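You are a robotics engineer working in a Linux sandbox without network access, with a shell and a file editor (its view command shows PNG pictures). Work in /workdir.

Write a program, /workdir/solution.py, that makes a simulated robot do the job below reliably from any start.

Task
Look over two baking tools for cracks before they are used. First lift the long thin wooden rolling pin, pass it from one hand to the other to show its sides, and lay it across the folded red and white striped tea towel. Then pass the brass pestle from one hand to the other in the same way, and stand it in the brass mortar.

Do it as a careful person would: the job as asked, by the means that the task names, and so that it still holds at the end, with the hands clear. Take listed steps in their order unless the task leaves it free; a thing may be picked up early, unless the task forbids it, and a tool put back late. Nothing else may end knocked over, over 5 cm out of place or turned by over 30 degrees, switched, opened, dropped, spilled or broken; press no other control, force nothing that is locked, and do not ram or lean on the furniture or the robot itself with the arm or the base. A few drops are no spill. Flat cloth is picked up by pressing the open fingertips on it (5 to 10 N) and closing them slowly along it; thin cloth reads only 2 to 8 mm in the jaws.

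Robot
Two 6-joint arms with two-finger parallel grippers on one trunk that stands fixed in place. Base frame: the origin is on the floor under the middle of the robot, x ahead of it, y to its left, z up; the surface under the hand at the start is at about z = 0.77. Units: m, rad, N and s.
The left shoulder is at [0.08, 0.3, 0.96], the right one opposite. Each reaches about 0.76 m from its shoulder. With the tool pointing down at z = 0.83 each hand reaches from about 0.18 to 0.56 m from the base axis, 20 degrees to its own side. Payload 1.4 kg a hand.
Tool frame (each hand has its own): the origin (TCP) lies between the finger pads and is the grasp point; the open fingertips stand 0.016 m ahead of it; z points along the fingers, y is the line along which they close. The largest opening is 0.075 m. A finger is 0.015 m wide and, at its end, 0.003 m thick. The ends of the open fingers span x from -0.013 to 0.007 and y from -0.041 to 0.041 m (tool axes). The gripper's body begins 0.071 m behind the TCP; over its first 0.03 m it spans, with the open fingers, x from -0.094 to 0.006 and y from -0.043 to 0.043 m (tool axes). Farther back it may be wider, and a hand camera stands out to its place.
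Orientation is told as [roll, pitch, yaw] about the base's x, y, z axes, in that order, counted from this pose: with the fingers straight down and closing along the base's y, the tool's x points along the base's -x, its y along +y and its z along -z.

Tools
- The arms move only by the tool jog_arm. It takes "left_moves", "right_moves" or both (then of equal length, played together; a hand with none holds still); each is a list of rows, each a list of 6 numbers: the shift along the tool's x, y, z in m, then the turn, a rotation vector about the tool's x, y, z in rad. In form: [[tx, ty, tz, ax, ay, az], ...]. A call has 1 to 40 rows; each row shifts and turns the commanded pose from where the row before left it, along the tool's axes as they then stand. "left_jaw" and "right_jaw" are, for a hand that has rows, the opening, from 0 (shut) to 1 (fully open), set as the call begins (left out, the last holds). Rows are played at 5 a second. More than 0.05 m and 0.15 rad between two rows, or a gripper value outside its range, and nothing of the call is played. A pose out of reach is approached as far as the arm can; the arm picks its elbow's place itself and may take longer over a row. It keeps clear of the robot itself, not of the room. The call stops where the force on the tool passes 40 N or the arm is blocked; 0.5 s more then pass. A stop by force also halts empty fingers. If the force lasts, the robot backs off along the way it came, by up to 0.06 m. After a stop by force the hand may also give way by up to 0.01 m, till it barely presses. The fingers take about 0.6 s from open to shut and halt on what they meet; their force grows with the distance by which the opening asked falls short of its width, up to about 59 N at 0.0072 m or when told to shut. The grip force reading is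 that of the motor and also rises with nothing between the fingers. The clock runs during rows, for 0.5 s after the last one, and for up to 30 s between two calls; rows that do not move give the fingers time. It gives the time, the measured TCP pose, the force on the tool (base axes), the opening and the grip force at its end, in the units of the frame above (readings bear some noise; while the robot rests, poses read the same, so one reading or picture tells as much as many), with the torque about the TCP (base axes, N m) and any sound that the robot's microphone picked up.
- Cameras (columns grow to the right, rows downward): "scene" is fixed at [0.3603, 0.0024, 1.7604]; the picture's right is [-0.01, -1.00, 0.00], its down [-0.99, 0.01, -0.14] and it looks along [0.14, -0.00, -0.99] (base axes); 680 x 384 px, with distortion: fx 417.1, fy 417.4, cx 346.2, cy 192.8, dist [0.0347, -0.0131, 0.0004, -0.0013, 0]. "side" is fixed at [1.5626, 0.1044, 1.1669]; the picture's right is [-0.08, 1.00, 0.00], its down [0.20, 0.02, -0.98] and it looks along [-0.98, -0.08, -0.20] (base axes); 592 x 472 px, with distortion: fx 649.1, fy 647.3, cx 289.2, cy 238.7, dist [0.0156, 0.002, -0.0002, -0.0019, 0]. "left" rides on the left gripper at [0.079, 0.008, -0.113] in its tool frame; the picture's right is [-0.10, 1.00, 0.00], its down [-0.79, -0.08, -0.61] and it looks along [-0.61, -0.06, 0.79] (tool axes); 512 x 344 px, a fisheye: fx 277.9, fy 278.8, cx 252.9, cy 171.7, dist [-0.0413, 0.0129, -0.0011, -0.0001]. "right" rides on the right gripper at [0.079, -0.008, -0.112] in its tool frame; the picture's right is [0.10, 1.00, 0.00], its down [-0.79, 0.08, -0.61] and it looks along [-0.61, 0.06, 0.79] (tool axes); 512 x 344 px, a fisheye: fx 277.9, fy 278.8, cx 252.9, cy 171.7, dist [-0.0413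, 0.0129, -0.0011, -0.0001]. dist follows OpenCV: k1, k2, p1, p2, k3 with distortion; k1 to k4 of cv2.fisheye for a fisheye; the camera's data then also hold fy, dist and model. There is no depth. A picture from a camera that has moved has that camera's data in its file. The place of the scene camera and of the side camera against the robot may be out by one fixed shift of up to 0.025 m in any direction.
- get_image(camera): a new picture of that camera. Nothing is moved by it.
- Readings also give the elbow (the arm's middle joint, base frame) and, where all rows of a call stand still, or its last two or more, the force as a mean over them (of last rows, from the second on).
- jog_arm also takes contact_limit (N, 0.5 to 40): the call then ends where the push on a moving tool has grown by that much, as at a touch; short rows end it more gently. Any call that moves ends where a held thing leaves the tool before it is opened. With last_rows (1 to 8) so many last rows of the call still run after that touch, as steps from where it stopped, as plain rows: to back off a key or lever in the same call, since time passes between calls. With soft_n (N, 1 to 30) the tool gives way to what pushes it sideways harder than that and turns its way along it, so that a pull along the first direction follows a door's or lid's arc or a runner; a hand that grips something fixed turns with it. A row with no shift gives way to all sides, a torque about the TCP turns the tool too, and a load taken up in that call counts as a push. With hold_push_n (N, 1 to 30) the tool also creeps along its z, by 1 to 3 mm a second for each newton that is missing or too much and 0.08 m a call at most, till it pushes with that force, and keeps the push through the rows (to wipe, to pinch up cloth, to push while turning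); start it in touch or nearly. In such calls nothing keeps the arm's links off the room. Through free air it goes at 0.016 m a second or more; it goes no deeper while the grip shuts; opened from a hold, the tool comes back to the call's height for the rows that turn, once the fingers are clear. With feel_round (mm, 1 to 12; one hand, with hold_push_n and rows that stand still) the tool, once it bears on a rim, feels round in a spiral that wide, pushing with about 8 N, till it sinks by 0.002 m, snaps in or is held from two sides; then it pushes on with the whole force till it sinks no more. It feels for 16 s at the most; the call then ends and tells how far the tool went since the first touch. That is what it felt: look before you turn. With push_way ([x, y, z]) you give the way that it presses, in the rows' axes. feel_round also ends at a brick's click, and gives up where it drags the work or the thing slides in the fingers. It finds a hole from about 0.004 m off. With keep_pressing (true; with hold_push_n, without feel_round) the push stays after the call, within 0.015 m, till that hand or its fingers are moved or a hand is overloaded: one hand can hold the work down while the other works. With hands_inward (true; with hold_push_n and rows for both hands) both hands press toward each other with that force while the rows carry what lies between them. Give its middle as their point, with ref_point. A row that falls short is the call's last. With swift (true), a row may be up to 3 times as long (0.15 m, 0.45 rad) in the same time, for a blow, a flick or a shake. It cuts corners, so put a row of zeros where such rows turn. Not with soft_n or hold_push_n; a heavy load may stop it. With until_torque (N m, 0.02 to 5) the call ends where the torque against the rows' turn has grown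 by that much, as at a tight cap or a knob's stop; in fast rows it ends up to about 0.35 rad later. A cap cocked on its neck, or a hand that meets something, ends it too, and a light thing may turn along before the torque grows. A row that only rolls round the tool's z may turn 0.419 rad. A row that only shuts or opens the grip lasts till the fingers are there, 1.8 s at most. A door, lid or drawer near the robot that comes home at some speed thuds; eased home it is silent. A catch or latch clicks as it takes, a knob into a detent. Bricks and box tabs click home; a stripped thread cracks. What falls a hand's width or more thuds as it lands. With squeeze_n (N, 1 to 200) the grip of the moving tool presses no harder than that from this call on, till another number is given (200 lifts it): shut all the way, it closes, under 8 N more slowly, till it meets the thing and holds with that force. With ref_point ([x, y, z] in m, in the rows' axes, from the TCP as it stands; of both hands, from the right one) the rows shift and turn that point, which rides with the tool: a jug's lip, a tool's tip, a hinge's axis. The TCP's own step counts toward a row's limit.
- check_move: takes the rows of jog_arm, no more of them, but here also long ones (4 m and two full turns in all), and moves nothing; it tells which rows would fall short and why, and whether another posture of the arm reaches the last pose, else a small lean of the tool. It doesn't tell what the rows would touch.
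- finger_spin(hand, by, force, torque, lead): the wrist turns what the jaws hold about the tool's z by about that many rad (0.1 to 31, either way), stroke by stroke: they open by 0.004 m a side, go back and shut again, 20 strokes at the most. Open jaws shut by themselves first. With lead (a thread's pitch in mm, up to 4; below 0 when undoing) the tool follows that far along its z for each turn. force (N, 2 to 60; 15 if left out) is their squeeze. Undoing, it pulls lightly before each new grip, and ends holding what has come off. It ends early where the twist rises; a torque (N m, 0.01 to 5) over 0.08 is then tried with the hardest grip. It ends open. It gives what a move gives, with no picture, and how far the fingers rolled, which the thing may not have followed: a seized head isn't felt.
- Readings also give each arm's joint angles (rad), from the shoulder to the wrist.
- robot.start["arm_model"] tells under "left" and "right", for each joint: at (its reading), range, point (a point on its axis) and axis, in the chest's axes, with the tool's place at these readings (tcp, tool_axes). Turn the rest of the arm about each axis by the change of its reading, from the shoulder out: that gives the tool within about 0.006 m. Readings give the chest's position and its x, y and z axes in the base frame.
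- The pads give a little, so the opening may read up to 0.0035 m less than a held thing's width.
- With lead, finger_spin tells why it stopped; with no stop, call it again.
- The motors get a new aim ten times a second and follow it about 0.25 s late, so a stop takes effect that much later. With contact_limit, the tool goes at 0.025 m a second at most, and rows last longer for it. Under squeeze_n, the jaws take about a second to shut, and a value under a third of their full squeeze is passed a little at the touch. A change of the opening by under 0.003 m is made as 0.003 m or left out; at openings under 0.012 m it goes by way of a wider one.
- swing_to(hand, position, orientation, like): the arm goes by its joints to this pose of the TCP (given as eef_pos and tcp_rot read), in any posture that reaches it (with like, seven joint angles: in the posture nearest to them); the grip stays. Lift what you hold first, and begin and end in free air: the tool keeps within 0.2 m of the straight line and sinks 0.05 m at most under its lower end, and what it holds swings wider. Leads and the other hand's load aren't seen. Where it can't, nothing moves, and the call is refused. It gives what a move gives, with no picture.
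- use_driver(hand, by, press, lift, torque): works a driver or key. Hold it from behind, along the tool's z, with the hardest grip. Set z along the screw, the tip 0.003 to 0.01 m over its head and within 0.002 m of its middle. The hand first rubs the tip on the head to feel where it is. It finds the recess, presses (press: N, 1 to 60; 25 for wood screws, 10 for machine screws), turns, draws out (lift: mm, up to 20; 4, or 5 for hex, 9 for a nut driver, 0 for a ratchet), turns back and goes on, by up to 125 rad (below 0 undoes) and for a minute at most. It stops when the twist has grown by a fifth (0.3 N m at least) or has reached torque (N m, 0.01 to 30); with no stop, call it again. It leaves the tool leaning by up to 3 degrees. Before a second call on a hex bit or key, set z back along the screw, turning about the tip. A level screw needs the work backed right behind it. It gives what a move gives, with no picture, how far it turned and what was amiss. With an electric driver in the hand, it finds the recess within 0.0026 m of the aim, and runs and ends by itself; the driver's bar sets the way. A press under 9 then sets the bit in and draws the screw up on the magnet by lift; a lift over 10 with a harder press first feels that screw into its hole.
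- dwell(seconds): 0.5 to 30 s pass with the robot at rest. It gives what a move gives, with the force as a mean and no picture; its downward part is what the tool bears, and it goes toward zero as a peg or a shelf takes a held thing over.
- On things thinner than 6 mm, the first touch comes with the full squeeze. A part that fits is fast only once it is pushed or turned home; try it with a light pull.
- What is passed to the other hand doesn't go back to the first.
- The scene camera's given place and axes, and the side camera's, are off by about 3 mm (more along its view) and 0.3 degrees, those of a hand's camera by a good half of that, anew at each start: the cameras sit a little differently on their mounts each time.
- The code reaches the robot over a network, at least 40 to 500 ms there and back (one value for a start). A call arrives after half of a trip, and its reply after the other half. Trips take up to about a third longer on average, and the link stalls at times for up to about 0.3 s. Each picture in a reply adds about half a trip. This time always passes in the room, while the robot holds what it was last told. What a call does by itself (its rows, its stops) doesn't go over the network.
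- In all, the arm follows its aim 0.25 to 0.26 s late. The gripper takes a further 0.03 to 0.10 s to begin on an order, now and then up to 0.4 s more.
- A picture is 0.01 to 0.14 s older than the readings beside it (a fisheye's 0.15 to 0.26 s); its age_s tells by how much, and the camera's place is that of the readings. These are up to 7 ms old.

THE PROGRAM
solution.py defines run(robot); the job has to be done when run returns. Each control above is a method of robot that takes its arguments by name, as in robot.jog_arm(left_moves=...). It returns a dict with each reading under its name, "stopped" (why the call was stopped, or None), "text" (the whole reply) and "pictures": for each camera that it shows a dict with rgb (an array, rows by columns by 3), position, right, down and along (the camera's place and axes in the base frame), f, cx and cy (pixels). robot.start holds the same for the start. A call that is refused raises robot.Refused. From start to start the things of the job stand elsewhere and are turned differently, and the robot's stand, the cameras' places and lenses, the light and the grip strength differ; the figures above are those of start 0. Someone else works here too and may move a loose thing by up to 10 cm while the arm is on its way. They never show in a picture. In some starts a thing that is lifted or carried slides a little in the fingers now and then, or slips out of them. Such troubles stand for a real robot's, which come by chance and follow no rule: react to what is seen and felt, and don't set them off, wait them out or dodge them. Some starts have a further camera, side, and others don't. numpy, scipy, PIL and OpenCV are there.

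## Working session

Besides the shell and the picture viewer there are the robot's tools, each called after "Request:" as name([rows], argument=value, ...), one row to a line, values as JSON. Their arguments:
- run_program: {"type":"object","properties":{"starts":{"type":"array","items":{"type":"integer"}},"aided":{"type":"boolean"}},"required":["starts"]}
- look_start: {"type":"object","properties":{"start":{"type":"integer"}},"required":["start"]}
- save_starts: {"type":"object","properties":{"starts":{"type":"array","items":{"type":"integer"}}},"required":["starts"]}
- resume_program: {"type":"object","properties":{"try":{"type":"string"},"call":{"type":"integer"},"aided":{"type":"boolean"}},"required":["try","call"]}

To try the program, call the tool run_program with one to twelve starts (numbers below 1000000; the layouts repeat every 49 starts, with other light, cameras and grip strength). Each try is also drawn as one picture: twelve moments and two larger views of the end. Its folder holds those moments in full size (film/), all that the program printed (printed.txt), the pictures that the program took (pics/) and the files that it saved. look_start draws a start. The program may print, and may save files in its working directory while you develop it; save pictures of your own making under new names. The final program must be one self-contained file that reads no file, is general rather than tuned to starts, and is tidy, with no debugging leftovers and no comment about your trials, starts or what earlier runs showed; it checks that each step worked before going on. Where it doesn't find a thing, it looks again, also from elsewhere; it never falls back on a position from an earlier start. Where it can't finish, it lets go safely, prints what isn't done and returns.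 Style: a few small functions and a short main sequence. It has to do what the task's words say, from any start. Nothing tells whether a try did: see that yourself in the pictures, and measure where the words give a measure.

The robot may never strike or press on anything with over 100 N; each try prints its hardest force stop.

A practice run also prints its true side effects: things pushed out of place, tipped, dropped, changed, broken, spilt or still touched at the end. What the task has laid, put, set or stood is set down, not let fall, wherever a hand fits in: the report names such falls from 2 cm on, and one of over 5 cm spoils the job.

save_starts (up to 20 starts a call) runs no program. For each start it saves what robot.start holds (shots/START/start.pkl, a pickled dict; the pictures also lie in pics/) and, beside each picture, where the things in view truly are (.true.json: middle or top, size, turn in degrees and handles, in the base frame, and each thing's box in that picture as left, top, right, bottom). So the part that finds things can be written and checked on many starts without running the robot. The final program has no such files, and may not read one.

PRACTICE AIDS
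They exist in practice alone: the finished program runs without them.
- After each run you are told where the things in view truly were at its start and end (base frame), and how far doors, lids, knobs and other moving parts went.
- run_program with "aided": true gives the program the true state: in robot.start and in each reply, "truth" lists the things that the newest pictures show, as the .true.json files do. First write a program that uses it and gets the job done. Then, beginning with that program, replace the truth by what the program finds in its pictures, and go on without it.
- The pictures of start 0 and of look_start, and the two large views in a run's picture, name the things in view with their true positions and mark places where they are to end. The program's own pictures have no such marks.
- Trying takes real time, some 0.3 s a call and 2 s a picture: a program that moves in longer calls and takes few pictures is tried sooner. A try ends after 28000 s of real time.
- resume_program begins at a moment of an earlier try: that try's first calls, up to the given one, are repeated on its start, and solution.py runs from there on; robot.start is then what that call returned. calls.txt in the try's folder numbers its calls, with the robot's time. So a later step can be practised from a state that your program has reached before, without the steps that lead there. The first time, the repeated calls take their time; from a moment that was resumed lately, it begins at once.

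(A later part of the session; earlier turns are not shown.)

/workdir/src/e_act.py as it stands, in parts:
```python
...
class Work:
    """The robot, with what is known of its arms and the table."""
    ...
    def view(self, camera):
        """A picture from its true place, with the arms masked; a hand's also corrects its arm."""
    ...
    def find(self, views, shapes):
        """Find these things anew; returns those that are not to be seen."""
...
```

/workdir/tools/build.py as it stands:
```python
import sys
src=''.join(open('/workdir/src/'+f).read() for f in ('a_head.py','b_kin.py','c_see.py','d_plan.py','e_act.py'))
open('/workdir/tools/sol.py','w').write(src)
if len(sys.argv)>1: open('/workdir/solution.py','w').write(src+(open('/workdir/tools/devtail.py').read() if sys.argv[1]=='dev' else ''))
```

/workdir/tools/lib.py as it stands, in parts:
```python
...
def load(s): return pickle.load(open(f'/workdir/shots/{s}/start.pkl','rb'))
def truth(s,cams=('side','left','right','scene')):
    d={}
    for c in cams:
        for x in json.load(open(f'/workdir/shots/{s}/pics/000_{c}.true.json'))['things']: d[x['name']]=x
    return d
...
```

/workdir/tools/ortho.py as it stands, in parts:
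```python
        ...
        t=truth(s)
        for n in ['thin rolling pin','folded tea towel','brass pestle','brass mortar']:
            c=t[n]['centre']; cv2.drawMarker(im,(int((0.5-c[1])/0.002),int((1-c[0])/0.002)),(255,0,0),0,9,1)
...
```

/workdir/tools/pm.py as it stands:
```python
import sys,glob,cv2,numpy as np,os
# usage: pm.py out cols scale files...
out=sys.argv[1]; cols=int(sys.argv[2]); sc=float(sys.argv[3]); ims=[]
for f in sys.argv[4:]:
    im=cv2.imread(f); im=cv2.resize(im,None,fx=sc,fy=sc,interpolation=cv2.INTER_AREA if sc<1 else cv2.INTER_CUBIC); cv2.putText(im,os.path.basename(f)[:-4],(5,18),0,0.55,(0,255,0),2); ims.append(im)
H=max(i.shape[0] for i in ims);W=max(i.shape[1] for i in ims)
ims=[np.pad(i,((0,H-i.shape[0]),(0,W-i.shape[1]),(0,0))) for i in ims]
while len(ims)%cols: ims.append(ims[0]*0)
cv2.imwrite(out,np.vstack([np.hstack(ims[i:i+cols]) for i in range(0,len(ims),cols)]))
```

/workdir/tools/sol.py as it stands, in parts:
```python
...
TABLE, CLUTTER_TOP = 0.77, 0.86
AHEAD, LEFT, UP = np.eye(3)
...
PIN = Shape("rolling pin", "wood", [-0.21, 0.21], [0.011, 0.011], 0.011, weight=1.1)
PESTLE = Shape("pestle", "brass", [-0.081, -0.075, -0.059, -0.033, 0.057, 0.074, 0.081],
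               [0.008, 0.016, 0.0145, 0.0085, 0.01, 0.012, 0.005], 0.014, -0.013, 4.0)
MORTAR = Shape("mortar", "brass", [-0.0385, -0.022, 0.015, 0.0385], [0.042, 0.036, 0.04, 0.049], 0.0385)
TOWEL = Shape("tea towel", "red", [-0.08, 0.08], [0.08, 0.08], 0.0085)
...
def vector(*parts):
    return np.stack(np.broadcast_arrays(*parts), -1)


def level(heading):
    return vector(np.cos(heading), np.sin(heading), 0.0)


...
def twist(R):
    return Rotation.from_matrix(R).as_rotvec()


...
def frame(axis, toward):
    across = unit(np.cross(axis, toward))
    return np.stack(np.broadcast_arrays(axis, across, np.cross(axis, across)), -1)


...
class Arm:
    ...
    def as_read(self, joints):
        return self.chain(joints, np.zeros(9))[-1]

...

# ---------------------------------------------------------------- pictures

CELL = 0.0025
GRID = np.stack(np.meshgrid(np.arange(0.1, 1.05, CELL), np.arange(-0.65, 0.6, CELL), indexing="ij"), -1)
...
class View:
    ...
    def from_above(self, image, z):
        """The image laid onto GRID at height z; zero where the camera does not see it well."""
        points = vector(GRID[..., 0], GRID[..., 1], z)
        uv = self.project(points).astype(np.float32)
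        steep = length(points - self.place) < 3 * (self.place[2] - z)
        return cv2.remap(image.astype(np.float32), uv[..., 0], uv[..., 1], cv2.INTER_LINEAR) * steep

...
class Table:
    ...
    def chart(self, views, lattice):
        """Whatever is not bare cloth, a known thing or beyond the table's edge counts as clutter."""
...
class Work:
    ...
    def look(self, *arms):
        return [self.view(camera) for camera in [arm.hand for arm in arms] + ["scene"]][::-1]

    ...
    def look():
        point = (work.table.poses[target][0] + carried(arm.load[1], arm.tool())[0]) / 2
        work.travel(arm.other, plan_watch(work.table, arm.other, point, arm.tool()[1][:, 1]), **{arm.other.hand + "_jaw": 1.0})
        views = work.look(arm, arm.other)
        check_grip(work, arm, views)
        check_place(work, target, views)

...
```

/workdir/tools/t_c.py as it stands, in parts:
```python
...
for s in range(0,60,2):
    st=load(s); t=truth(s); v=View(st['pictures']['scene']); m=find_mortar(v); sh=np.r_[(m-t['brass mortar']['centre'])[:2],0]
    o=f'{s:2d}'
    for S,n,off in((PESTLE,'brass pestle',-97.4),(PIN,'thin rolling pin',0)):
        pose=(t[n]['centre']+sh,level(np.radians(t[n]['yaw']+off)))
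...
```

View /workdir/view/s0.png

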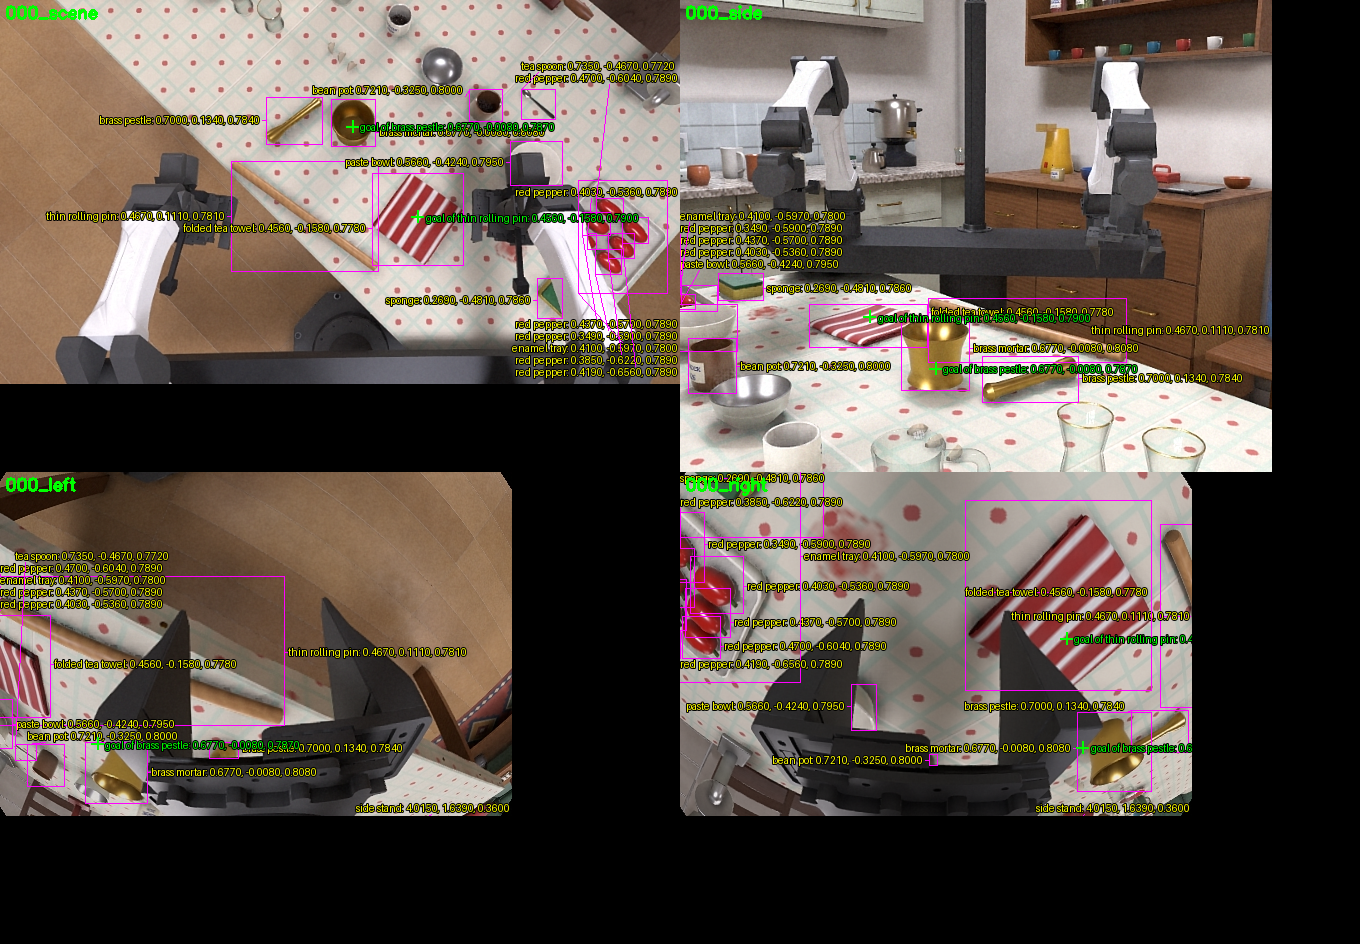

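```bash
cd /workdir && sed -i 's/^PARKED = .*/PARKED = np.array([0.495, -0.179, 2.024, 1.057, 0.368, 0.973])/' src/e_act.py && python tools/build.py && cat > tools/t_see.py <<'EOF'
import sys,time; sys.path.insert(0,'tools')
from lib import load,truth,tool
from sol import *
np.set_printoptions(precision=1,suppress=True,linewidth=200)
N={PIN:'thin rolling pin',PESTLE:'brass pestle',MORTAR:'brass mortar',TOWEL:'folded tea towel'}
class R: pass
for s in range(int(sys.argv[1]),int(sys.argv[2])):
    r=R(); r.start=st=load(s); t=truth(s); t0=time.time(); w=Work(r)
    r.get_image=lambda camera: st
    views=[w.view('scene')]; t1=time.time()
    miss=w.find(views,[TOWEL,MORTAR,PIN,PESTLE]); P=w.table.poses
    ref=(P[MORTAR][0]-t[N[MORTAR]]['centre'])[:2]*1000 if MORTAR in P else np.zeros(2)
    o=f'{s:2d} M{ref} '
    for sh,off in((PIN,0),(PESTLE,-97.4),(TOWEL,0)):
        if sh not in P: o+=' NONE '+sh.name; continue
        p=P[sh]; e=np.degrees(np.arctan2(p[1][1],p[1][0]))-t[N[sh]]['yaw']-off; m={PIN:180,PESTLE:360,TOWEL:90}[sh]; e=(e+m/2)%m-m/2
        o+=f" {sh.name[:3]}{(p[0]-t[N[sh]]['centre'])[:2]*1000-ref} {e:.1f}"
    t2=time.time()
    for a in w.arms:
        v=w.view(a.hand)
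        if a.fixes:
            (p,Rr),(p0,R0)=a.fixes[0][1:],a.as_read(a.joints)
            o+=f" {a.hand[0]}{(p-p0)*1000-[*ref,0]}{np.degrees(twist(Rr@R0.T))}"
        else: o+=' -'
    print(o,f'{t1-t0:.1f} {t2-t1:.1f} {time.time()-t2:.1f}s',flush=True)
EOF
export OMP_NUM_THREADS=1; (python tools/t_see.py 0 30 > /tmp/a.txt 2>&1 & python tools/t_see.py 30 60 > /tmp/b.txt 2>&1; wait); cat /tmp/a.txt /tmp/b.txt
```

```text
 0 M[-16.7  -7.7]  rol[ 1.9 -0.6] -0.5 pes[-0. -1.] 0.1 tea[ 0.7 -1.8] 2.0 l[ 2.5 -0.9  1.9][-2.4  3.5 -7.8] r[ 4.   2.1 -1.4][-0.8  1.5 -6.1] 0.6 5.9 0.6s
 1 M[13.2  6.7]  rol[-0.6  0.4] 0.2 pes[-0.4  0.2] -0.3 NONE tea towel l[ 1.2  2.2 -1.7][ 2.1  1.6 -2.2] r[0.8 1.  1.9][ 0.3 -7.3 -1.4] 0.5 4.5 0.6s
 2 M[-16.5  11.5]  rol[ 1.9 -0.2] 0.2 pes[-0.5 -0.3] -0.1 tea[-2.5 -3. ] 2.0 l[ 0.9 -3.3  0.4][1.2 0.7 8.3] r[-2.7  0.9  1.2][ 0.4 -0.6 -0.2] 0.4 4.8 0.5s
 3 M[-4.7  3.1]  rol[0.9 1.8] -0.0 pes[ 1.2 -1. ] -0.5 tea[-5.8 -3.6] 0.0 l[ 0.7  6.6 -1.1][ 0.5  0.8 -5. ] r[-1.   1.2  3.5][1.4 1.2 1.1] 0.4 4.1 1.0s
 4 M[ -0.1 -14.4]  rol[-0.3 -1.3] 0.6 pes[ 1.1 -0. ] 0.2 tea[-2.4  1.9] -2.0 l[ 2.5  1.  -3.2][0.8 1.1 1.8] r[-0.9  0.5  6.5][-1.3 -1.4  2.2] 0.4 5.0 0.6s
 5 M[ -0.3 -11.9]  rol[1.  1.2] 0.1 pes[ 0.8 -0.9] -0.5 tea[ -0.2 -11.6] -5.0 l[ 7.4  1.  -0.9][-1.4  2.5  0.8] r[1.6 1.  0.5][-0.8  0.   3.8] 0.3 4.9 0.5s
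 6 M[9.8 8.5]  rol[0.5 1.4] -0.0 pes[ 2.9 -4.8] 0.1 tea[ 0.7 -4.5] -1.0 l[ 3.2 -4.6  2.7][-0.3  3.9  2.1] r[ 8.  -1.6  2.7][-1.8 -6.9  3.6] 0.3 3.8 0.5s
 7 M[-13.4 -12.1]  rol[-2.7  0.4] 0.3 pes[ 3.7 -0.5] 0.1 tea[-17.1  -1.9] 2.0 l[ 3.3 -2.8 -1.5][-0.8  0.1 -0.9] r[ 2.4  2.5 -0.3][-0.7 -4.7 -2.9] 0.3 4.0 0.4s
 8 M[11.8 12.6]  rol[ 0.6 -1.2] 0.3 pes[ 2.2 -2.7] 0.1 tea[-12.8 -14.1] 2.0 l[ 2.1  0.7 -2.7][-1.1  0.9  1.5] r[ 6.8  1.2 -0.3][ 1.7  0.2 -0.9] 0.3 4.0 0.5s
 9 M[19.5  1.4]  rol[ 0.4 -0.8] -0.2 pes[ 1.6 -2.3] 0.4 tea[-1.   3.6] -1.0 l[1.8 4.6 3.6][-3.  -1.6 -2.3] r[ 1.9 -3.5  0.9][-2.1 -0.7  0.8] 0.3 5.4 0.5s
10 M[ 7.8 14.1]  rol[2.6 0.4] 0.1 pes[ 2.5 -2.1] -0.2 tea[-4.3 -0.6] -1.0 l[9.3 4.2 0.4][-0.9  0.8 -3.4] r[1.2 4.1 1.1][ 2.3 -3.1 -2. ] 0.4 4.0 0.5s
11 M[ -5.2 -23.1]  rol[2.3 0.2] -0.5 pes[ 2.5 -0.5] -0.1 NONE tea towel - r[ 2.   0.7 -1.1][-1.1 -2.2  2.5] 0.3 4.4 0.5s
12 M[12.7  5.7]  rol[0.4 1.2] -0.1 pes[0.5 0.8] -0.0 tea[-8.2 -8.7] 1.0 l[-1.7  3.9  2.4][-1.6  3.1 -0. ] r[-0.5 -0.2  1.3][ 0.7 -0.5  0.7] 0.4 4.1 0.4s
13 M[ -6.8 -20. ]  rol[ 3.2 -2.3] -0.4 pes[2.4 0.3] 0.2 tea[-2.7 -4.5] 1.0 l[ 1.6 -0.2  5.8][ 1.1  0.3 -1.6] r[-0.5 -0.2  6.8][ 2.3  1.7 -0.4] 0.5 4.7 0.5s
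14 M[14.2  6.2]  rol[ 0.3 -0.2] -0.1 pes[1.3 0.3] -0.1 tea[-0.2 -2.2] 1.0 l[ 2.9 -0.6  0.7][ 0.2 -1.1 -2.5] r[4.  0.1 0.7][ 1.4 -3.2  2.6] 0.3 4.1 0.5s
15 M[21.  -4.4]  rol[ 0.9 -1.3] 0.1 pes[ 2.9 -4.3] -0.1 tea[-5.  -0.1] 0.0 l[2.9 2.4 0.7][ 0.9  3.5 -1.1] r[ 6.1 -0.6 -2.1][ 0.1 -0.8  1.3] 0.3 4.0 0.6s
16 M[-12.1  -1.6]  rol[-1.2 -1.1] -0.1 pes[-0.8 -2.1] -0.9 tea[ -9.9 -18.9] 3.0 - r[-2.3  1.1  2.3][ 0.3 -2.5 -3.5] 0.4 4.4 0.4s
17 M[-11.5  12.5]  rol[-0.3 -2.1] -0.0 pes[ 0.5 -0.2] -0.2 tea[-6.  -6.5] -3.0 l[-1.4  0.3  1.1][-1.7 -2.  -0.5] r[-1.4  0.6  2.4][0.1 2.8 1.1] 0.3 4.4 0.6s
18 M[-24.   -1.5]  rol[-1.7  2.1] -0.5 pes[ 1.5 -0.7] -0.1 tea[-6.  -0.5] -7.0 l[-0.1  4.6  5.4][-0.4  0.6 -3.6] r[-0.3  3.5  0.4][-0.1  0.3 -1.1] 0.3 3.8 0.5s
19 M[  2.1 -22.4]  rol[ 1.2 -0.2] -0.1 pes[ 0.7 -0.3] 0.9 tea[-13.1  -1.6] -1.0 l[0.7 4.2 0.3][-1.9  1.  -1. ] r[ 3.  -0.4 -0.9][ 0.4 -0.9 -1.2] 0.3 4.3 0.5s
20 M[6.2 9. ]  rol[ 1.3 -0.2] -0.2 pes[ 0.9 -2. ] 0.0 tea[-0.7  1.5] 1.0 l[ 2.4 -0.7  0.3][ 0.2 -3.3  1. ] r[ 4.4  0.1 -1.7][-1.5  0.4 -0.9] 0.3 3.6 0.4s
21 M[ -6.8 -10. ]  rol[0.6 2.1] 0.1 pes[ 2.8 -1.1] 0.1 tea[-8.2  2. ] -1.0 l[ 0.5 -0.7  1.6][-1.  -0.1  1.6] r[-1.4 -1.3  2.7][-0.   0.8 -0.9] 0.3 3.8 0.4s
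22 M[-0.5 21.2]  rol[-1.3  1. ] 0.1 pes[0.6 0.1] -0.2 tea[-0.5 -0.7] 0.0 l[ 1.8  0.2 -0. ][-0.2 -1.2  2.1] r[-2.9  2.8  4.1][-0.7 -0.5  2.8] 0.4 4.6 0.6s
23 M[-11.6 -11.9]  rol[1.1 0. ] -0.6 pes[ 1.4 -2.5] -0.1 tea[ 1.6 -1.6] -2.0 l[ 2.6  2.5 -0.7][-0.1  0.1  3. ] r[-1.5  2.   0. ][ 0.4 -1.8  1.9] 0.4 3.3 0.4s
24 M[-7.4 11. ]  rol[-1.2 -0.1] 0.4 pes[-0.5 -0.5] 0.4 tea[-10.1  11. ] 5.0 l[-2.3  4.3 -0.4][ 1.8 -0.1 -1.6] r[-0.5 -1.   1.9][-1.3  1.6  3.8] 0.3 3.9 0.5s
25 M[-8.8 14.8]  rol[ 1.2 -0.2] 0.2 pes[ 1.6 -0.8] 0.0 tea[-1.2  3.2] 3.0 l[2.8 2.6 1.6][ 2.1  0.4 -3.1] r[ 2.8  2.9 -0.1][-1.8  3.  -0.2] 0.3 3.6 0.3s
26 M[-10.1  -5.3]  rol[0.8 0. ] 0.4 pes[-1.  -0.7] 0.0 tea[ 2.6 -1.7] -2.0 l[ 2.  -1.8 -0.3][-1.2 -3.9  2. ] r[ 0.5 -0.4  1.6][1.5 3.6 0.1] 0.2 2.8 0.4s
27 M[19.1 -6.4]  rol[1.3 0.9] 0.2 pes[ 0.9 -0.4] -0.0 tea[-15.6  -1.1] 2.0 - r[1.2 1.8 2.3][ 1.8 -4.  -1.5] 0.2 3.1 0.4s
28 M[ -5.5 -19.6]  rol[-0.5  0.8] -0.2 pes[0.7 0.5] -0.2 tea[-1.5 -2.9] -1.0 l[-0.7  1.8  1. ][ 0.   2.5 -1.9] r[ 0.8 -2.5 -2. ][ 0.1 -0.2  1.5] 0.3 3.8 0.5s
29 M[-19.8  -0.5]  rol[ 0.7 -0.9] 0.2 pes[ 1.2 -1.3] 0.1 tea[-0.7  5.5] -2.0 l[-1.8  1.6  2.8][-0.4 -2.7 -2.7] r[-0.9 -1.9  0.6][2.4 2.8 4.4] 0.3 4.3 0.5s
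30 M[-13.3   1.4]  rol[0.7 1.3] 0.1 pes[0.7 0.3] -0.9 tea[-10.7 -14.4] -1.0 - r[-4.1  1.8  1.4][-1.5 -0.1  5.3] 0.6 4.1 0.5s
31 M[-17.6  -9.4]  rol[-1.6  0.8] -0.5 pes[ 0.3 -0.8] -0.2 tea[-16.9   7.9] 0.0 - r[-3.5  1.5  0.1][-0.6 -3.3  2. ] 0.3 4.6 0.5s
32 M[-15.9  11.1]  rol[1.2 0.4] 0.1 pes[ 0.8 -1.5] 0.1 tea[-11.6  10.4] 0.0 l[-0.8 -3.7  0.7][ 0.3 -1.4  2.7] r[2.6 1.3 4. ][0.1 3.9 0.6] 0.6 4.9 0.5s
33 M[ -7.5 -10.7]  rol[ 0.3 -3.2] -0.2 pes[ 0.4 -2. ] 0.0 tea[-2.5  2.2] -1.0 - r[ 2.  -2.9 -0. ][ 0.9 -4.  -2.3] 0.4 4.7 0.4s
34 M[ -4.7 -12.4]  rol[-2.2 -0.3] 0.5 pes[-0.3 -0.8] 0.2 tea[-4.3  3.9] -3.0 - r[-2.1 -3.1  2.1][-1.5 -3.4  2.4] 0.4 4.9 0.5s
35 M[ 1.2 21.5]  rol[ 1.6 -3.3] 0.4 pes[ 0.5 -0.9] 0.4 tea[ 2.8 10. ] 3.0 l[ 0.  -0.4 -1.2][ 1.   3.6 -2.5] r[ 3.4  0.1 -1.2][-0.2  0.6  1.8] 0.5 6.1 0.7s
36 M[13.3 10.6]  rol[0.3 2.6] 0.1 pes[3.5 2.6] -0.2 tea[-9.3 -7.1] 2.0 l[2.6 1.7 0.2][-0.1 -1.7 -2. ] r[ 3.7  3.1 -2.7][ 0.7  0.7 -2. ] 0.4 5.1 0.8s
37 M[ 11.5 -17.1]  rol[-1.1  2.5] 0.1 pes[ 1.6 -0.3] 0.1 NONE tea towel l[ 3.3 10.4  0.7][ 0.2  1.9 -3.6] r[-2.9 -1.5  3.3][ 2.2 -1.  -2.2] 0.4 4.8 0.6s
38 M[  0.1 -15.8]  rol[1.2 0.6] 0.0 pes[ 2.8 -2.3] -0.2 tea[-4.1  1.8] 0.0 l[7.3 0.7 2.2][-0.   0.3  0.4] r[ 1.1  1.  -0.6][ 1.6 -0.6  2.6] 0.5 4.5 0.5s
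39 M[-16.2   1.1]  rol[0.9 4.2] -0.6 pes[ 1.  -0.6] -0.9 tea[-13.8 -12.1] 0.0 l[ 1.3  0.7 -1. ][-1.5  2.5  0.6] r[-2.5  3.3  4.3][1.3 3.1 0.5] 0.6 3.9 0.5s
40 M[-15.8  11.9]  rol[-0.6  1.5] 0.2 pes[ 0.4 -1.3] 0.4 tea[3.3 0.6] 0.0 l[-0.5 -1.5  1.5][-1.8  5.1 -1. ] r[ 5.9  1.9 -1.4][ 0.8 -1.  -0.3] 0.4 5.5 0.4s
41 M[-14.4   2.4]  rol[0.6 1. ] 0.3 pes[-1.1  1.7] -0.5 tea[-4.1 -2.9] 1.0 l[-0.9  1.1  3.3][ 1.2 -4.  -0.6] r[-0.9  3.2  0.3][1.5 1.5 2.2] 0.5 4.5 0.5s
42 M[12.1  6.3]  rol[ 1.4 -2.2] -0.4 pes[ 1.8 -3.3] 0.1 tea[-17.1  -5.8] 0.0 - r[ 0.9 -1.4  1. ][ 0.6 -1.6  0.1] 0.5 3.7 0.5s
43 M[ 13.1 -14.5]  rol[ 0.6 -2.3] 0.2 pes[ 3.2 -1. ] 0.0 tea[-13.6 -13. ] -1.0 l[ 1.7  0.7 -0.2][-2.6  1.6  4.1] r[ 2.7 -2.3 -0. ][-0.8  3.3 -0.2] 0.4 4.5 0.5s
44 M[-20.4   4.9]  rol[2.8 5.6] -0.5 pes[ 0.7 -1.5] 0.1 tea[-4.6 -5.9] 1.0 l[ 3.3 -3.2 -1.6][ 1.1  0.8 -0.9] r[2.2 1.5 1.6][0.  3.2 0.6] 0.3 4.2 0.5s
45 M[ -8.8 -11.3]  rol[2.1 1.8] -0.0 pes[1.5 0.7] -1.1 tea[-3.7  1.3] 2.0 l[ 5.4  1.4 -0.7][-0.1 -0.4  2.8] r[0.1 4.2 2.2][ 0.3  0.4 -0.5] 0.4 4.0 0.5s
46 M[-16.1  11.2]  rol[0.2 1.8] -0.7 pes[ 2.2 -0.5] -0.4 tea[-4.9  1.3] -1.0 l[3.7 4.3 1.7][-0.4 -0.6  1.3] r[-3.2  2.6  0.6][-0.3  1.3  0. ] 0.3 3.6 0.6s
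47 M[  3.9 -16.2]  rol[ 0.5 -1.1] 0.1 pes[ 0.1 -0.9] -0.2 tea[-0.9 -6.8] 1.0 l[2.8 1.  0.7][0.2 1.2 1.6] r[-1.8 -1.8  2. ][ 0.6 -0.6  3.3] 0.3 4.2 0.5s
48 M[-11.9  -7.3]  rol[-1.4 -0.3] 0.5 pes[ 0.  -0.4] 0.2 NONE tea towel l[-1.7  1.3  3.1][-0.1  0.1 -1. ] r[-1.   0.1  4.1][ 2.1  2.9 -1.1] 0.3 4.8 0.5s
49 M[-6.8 21.1]  rol[2.2 0.3] -0.5 pes[-0.4 -0.6] -0.7 tea[ -9.2 -15.6] 2.0 - r[-0.6  1.6  3.8][-0.9  1.5 -5.8] 0.3 4.6 0.5s
50 M[10.  14.8]  rol[-0.1 -1.9] 0.4 pes[ 0.8 -2.1] 0.3 tea[-1.   0.7] 1.0 l[ 1.4  0.7 -3.1][ 1.9  1.  -1.9] r[ 4.3 -1.8 -1.2][ 0.3 -7.2 -1.3] 0.3 3.1 0.4s
51 M[-11.1  -5.9]  rol[1.5 0.1] 0.3 pes[ 1.7 -2.1] -0.3 tea[  2.1 -18.1] 2.0 l[4.4 0.  2.8][1.2 0.5 8.4] r[-0.3  1.8  4.3][ 0.4 -0.8 -0.1] 0.3 3.2 0.4s
52 M[ 5.4 13.8]  rol[ 0.3 -0.6] 0.2 pes[-0.2 -1. ] -0.1 tea[-13.4 -14.3] 0.0 l[-1.   5.1  0.8][ 0.6  1.1 -4.6] r[-0.4  0.3  1. ][1.7 1.3 1.5] 0.2 4.0 0.3s
53 M[5.4 8.9]  rol[-0.1  0.9] 0.1 pes[1.5 2.6] -0.1 tea[-5.4  1.1] -2.0 l[-0.5  0.6  1.2][0.8 1.2 1.4] r[-4.7  3.5  2. ][-1.4 -1.4  2.1] 0.2 3.4 0.4s
54 M[-9.6 15.9]  rol[1.5 2.8] -0.2 pes[ 2.2 -1.4] -0.7 tea[-3.4 -9.4] -5.0 - r[-1.4  3.8  1. ][-0.7 -0.4  3. ] 0.3 3.3 0.4s
55 M[-3.8 15.8]  rol[-0.6  0.7] -0.1 pes[ 1.7 -3.1] 0.4 tea[-0.7 -4.3] -1.0 l[0.9 0.4 2.4][-0.4  3.6  1.8] r[-0.3  0.5  4.1][-1.8 -7.1  3.3] 0.3 3.0 0.4s
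56 M[-8. -8.]  rol[-2.  -0.2] 0.1 pes[ 2.2 -0.5] 0.0 tea[-20.  -6.] 2.0 l[ 2.3 -0.5  0.7][-0.9  0.3 -1.1] r[-0.8  1.3  0.5][-0.9 -4.7 -3. ] 0.3 3.5 0.4s
57 M[-15.6  -5.4]  rol[-1.3 -1.2] 0.3 pes[-0.3  0. ] 0.5 tea[-0.4 -1.1] 2.0 l[ 1.3  2.2 -1.1][-1.1  0.9  1.8] r[-1.3 -0.3  3.6][ 1.6  0.3 -0.7] 0.4 3.5 0.5s
58 M[-18.1   5. ]  rol[ 1.7 -0.5] -0.5 pes[ 3.  -3.1] -0.1 tea[-3.4  2.5] -1.0 l[3.8 4.3 3.8][-2.8 -1.9 -2.4] r[2.8 3.  0.3][-1.7 -0.6  0.5] 0.3 3.6 0.3s
59 M[24.2  2.2]  rol[0.1 0.7] 0.5 pes[ 0.6 -1.1] 0.2 NONE tea towel l[1.1 3.9 0.8][-0.7  0.4 -2.5] r[ 3.8 -2.9  0. ][ 2.4 -2.9 -1.3] 0.3 3.5 0.5s
```

```bash
cd /workdir && cat > tools/mk_tables.py <<'EOF'
# cache of poses and charts per layout (from the start pictures, poses replaced by truth)
import sys,time,pickle; sys.path.insert(0,'tools')
from lib import load,truth
from sol import *
N={PIN:'thin rolling pin',PESTLE:'brass pestle',MORTAR:'brass mortar',TOWEL:'folded tea towel'}
class R: pass
for s in range(int(sys.argv[1]),int(sys.argv[2])):
    r=R(); r.start=st=load(s); t=truth(s); w=Work(r); r.get_image=lambda camera: st
    views=w.look(*w.arms); w.find(views[:1],[MORTAR]); P=w.table.poses
    ref=(P[MORTAR][0]-t[N[MORTAR]]['centre'])*[1,1,0]
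    for sh,off in((PIN,0),(PESTLE,-97.4),(TOWEL,0)):
        P[sh]=(np.r_[(t[N[sh]]['centre']+ref)[:2],TABLE+sh.height],level(np.radians(t[N[sh]]['yaw']+off)))
    t0=time.time(); w.table.chart(views,w.lattice); print(s,round(time.time()-t0,2),end='; ')
    # true clutter, as the arms hide much at the start
    pts=vector(GRID[...,0],GRID[...,1],TABLE); occ=np.zeros(GRID.shape[:2],bool)
    for c in ('scene','left','right','side'):
        try: things=json.load(open(f'shots/{s}/pics/000_{c}.true.json'))['things'] if (json:=__import__('json')) else 0
        except FileNotFoundError: continue
        for x in things:
            if x['name'] in N.values() or 'size' not in x or x['foot_top_z'][0]<0.7: continue
            d=abs((pts-x['centre']-ref)@frame(level(np.radians(x['yaw'])),UP))
            occ|=(d[...,0]<x['size'][0]/2)&(d[...,1]<x['size'][1]/2)
    true=(distance_transform_edt(~occ)-distance_transform_edt(occ))*CELL-0.01
    pickle.dump(dict(poses={k.name:v for k,v in P.items()},clutter=w.table.clutter,edge=w.table.edge,true=true,ref=ref,err=[a.error for a in w.arms]),open(f'shots/{s}/table.pkl','wb'))
    im=st['pictures']['scene']['rgb']; top=np.dstack([views[0].from_above(im[...,k],TABLE) for k in (2,1,0)])
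    top[(abs(w.table.clutter)<0.002)]=(0,0,255); top[abs(w.table.edge)<0.002]=(255,0,0)
    cv2.imwrite(f'view/chart{s}.png',top[::-1,::-1])
EOF
export OMP_NUM_THREADS=1; (python tools/mk_tables.py 0 25 & python tools/mk_tables.py 25 49; wait); python tools/pm.py view/charts.png 4 0.9 $(for i in 0 1 2 3 4 5 6 7 8 9 10 11; do echo view/chart$i.png; done)
```

```text
25 0.59; 26 0.72; 27 0.58; 28 0.67; 29 0.83; 30 0.61; 31 0.57; 32 0.63; 33 0.63; 34 0.65; 35 0.67; 36 0.53; 37 0.54; 38 0.65; 39 0.58; 40 0.55; 41 0.59; 42 0.6; 43 0.61; 44 0.58; 45 0.68; 46 0.65; 47 0.59; 48 0.57; 0 0.57; 1 0.66; 2 0.56; 3 0.58; 4 0.66; 5 0.77; 6 0.77; 7 0.84; 8 0.65; 9 0.61; 10 0.7; 11 0.6; 12 0.53; 13 0.72; 14 0.65; 15 0.62; 16 0.59; 17 0.68; 18 0.58; 19 0.57; 20 0.58; 21 0.68; 22 0.55; 23 0.51; 24 0.61; [ WARN:0@2.816] global loadsave.cpp:1063 imwrite_ Unsupported depth image for selected encoder is fallbacked to CV_8U.
[ WARN:0@2.932] global loadsave.cpp:1063 imwrite_ Unsupported depth image for selected encoder is fallbacked to CV_8U.
```

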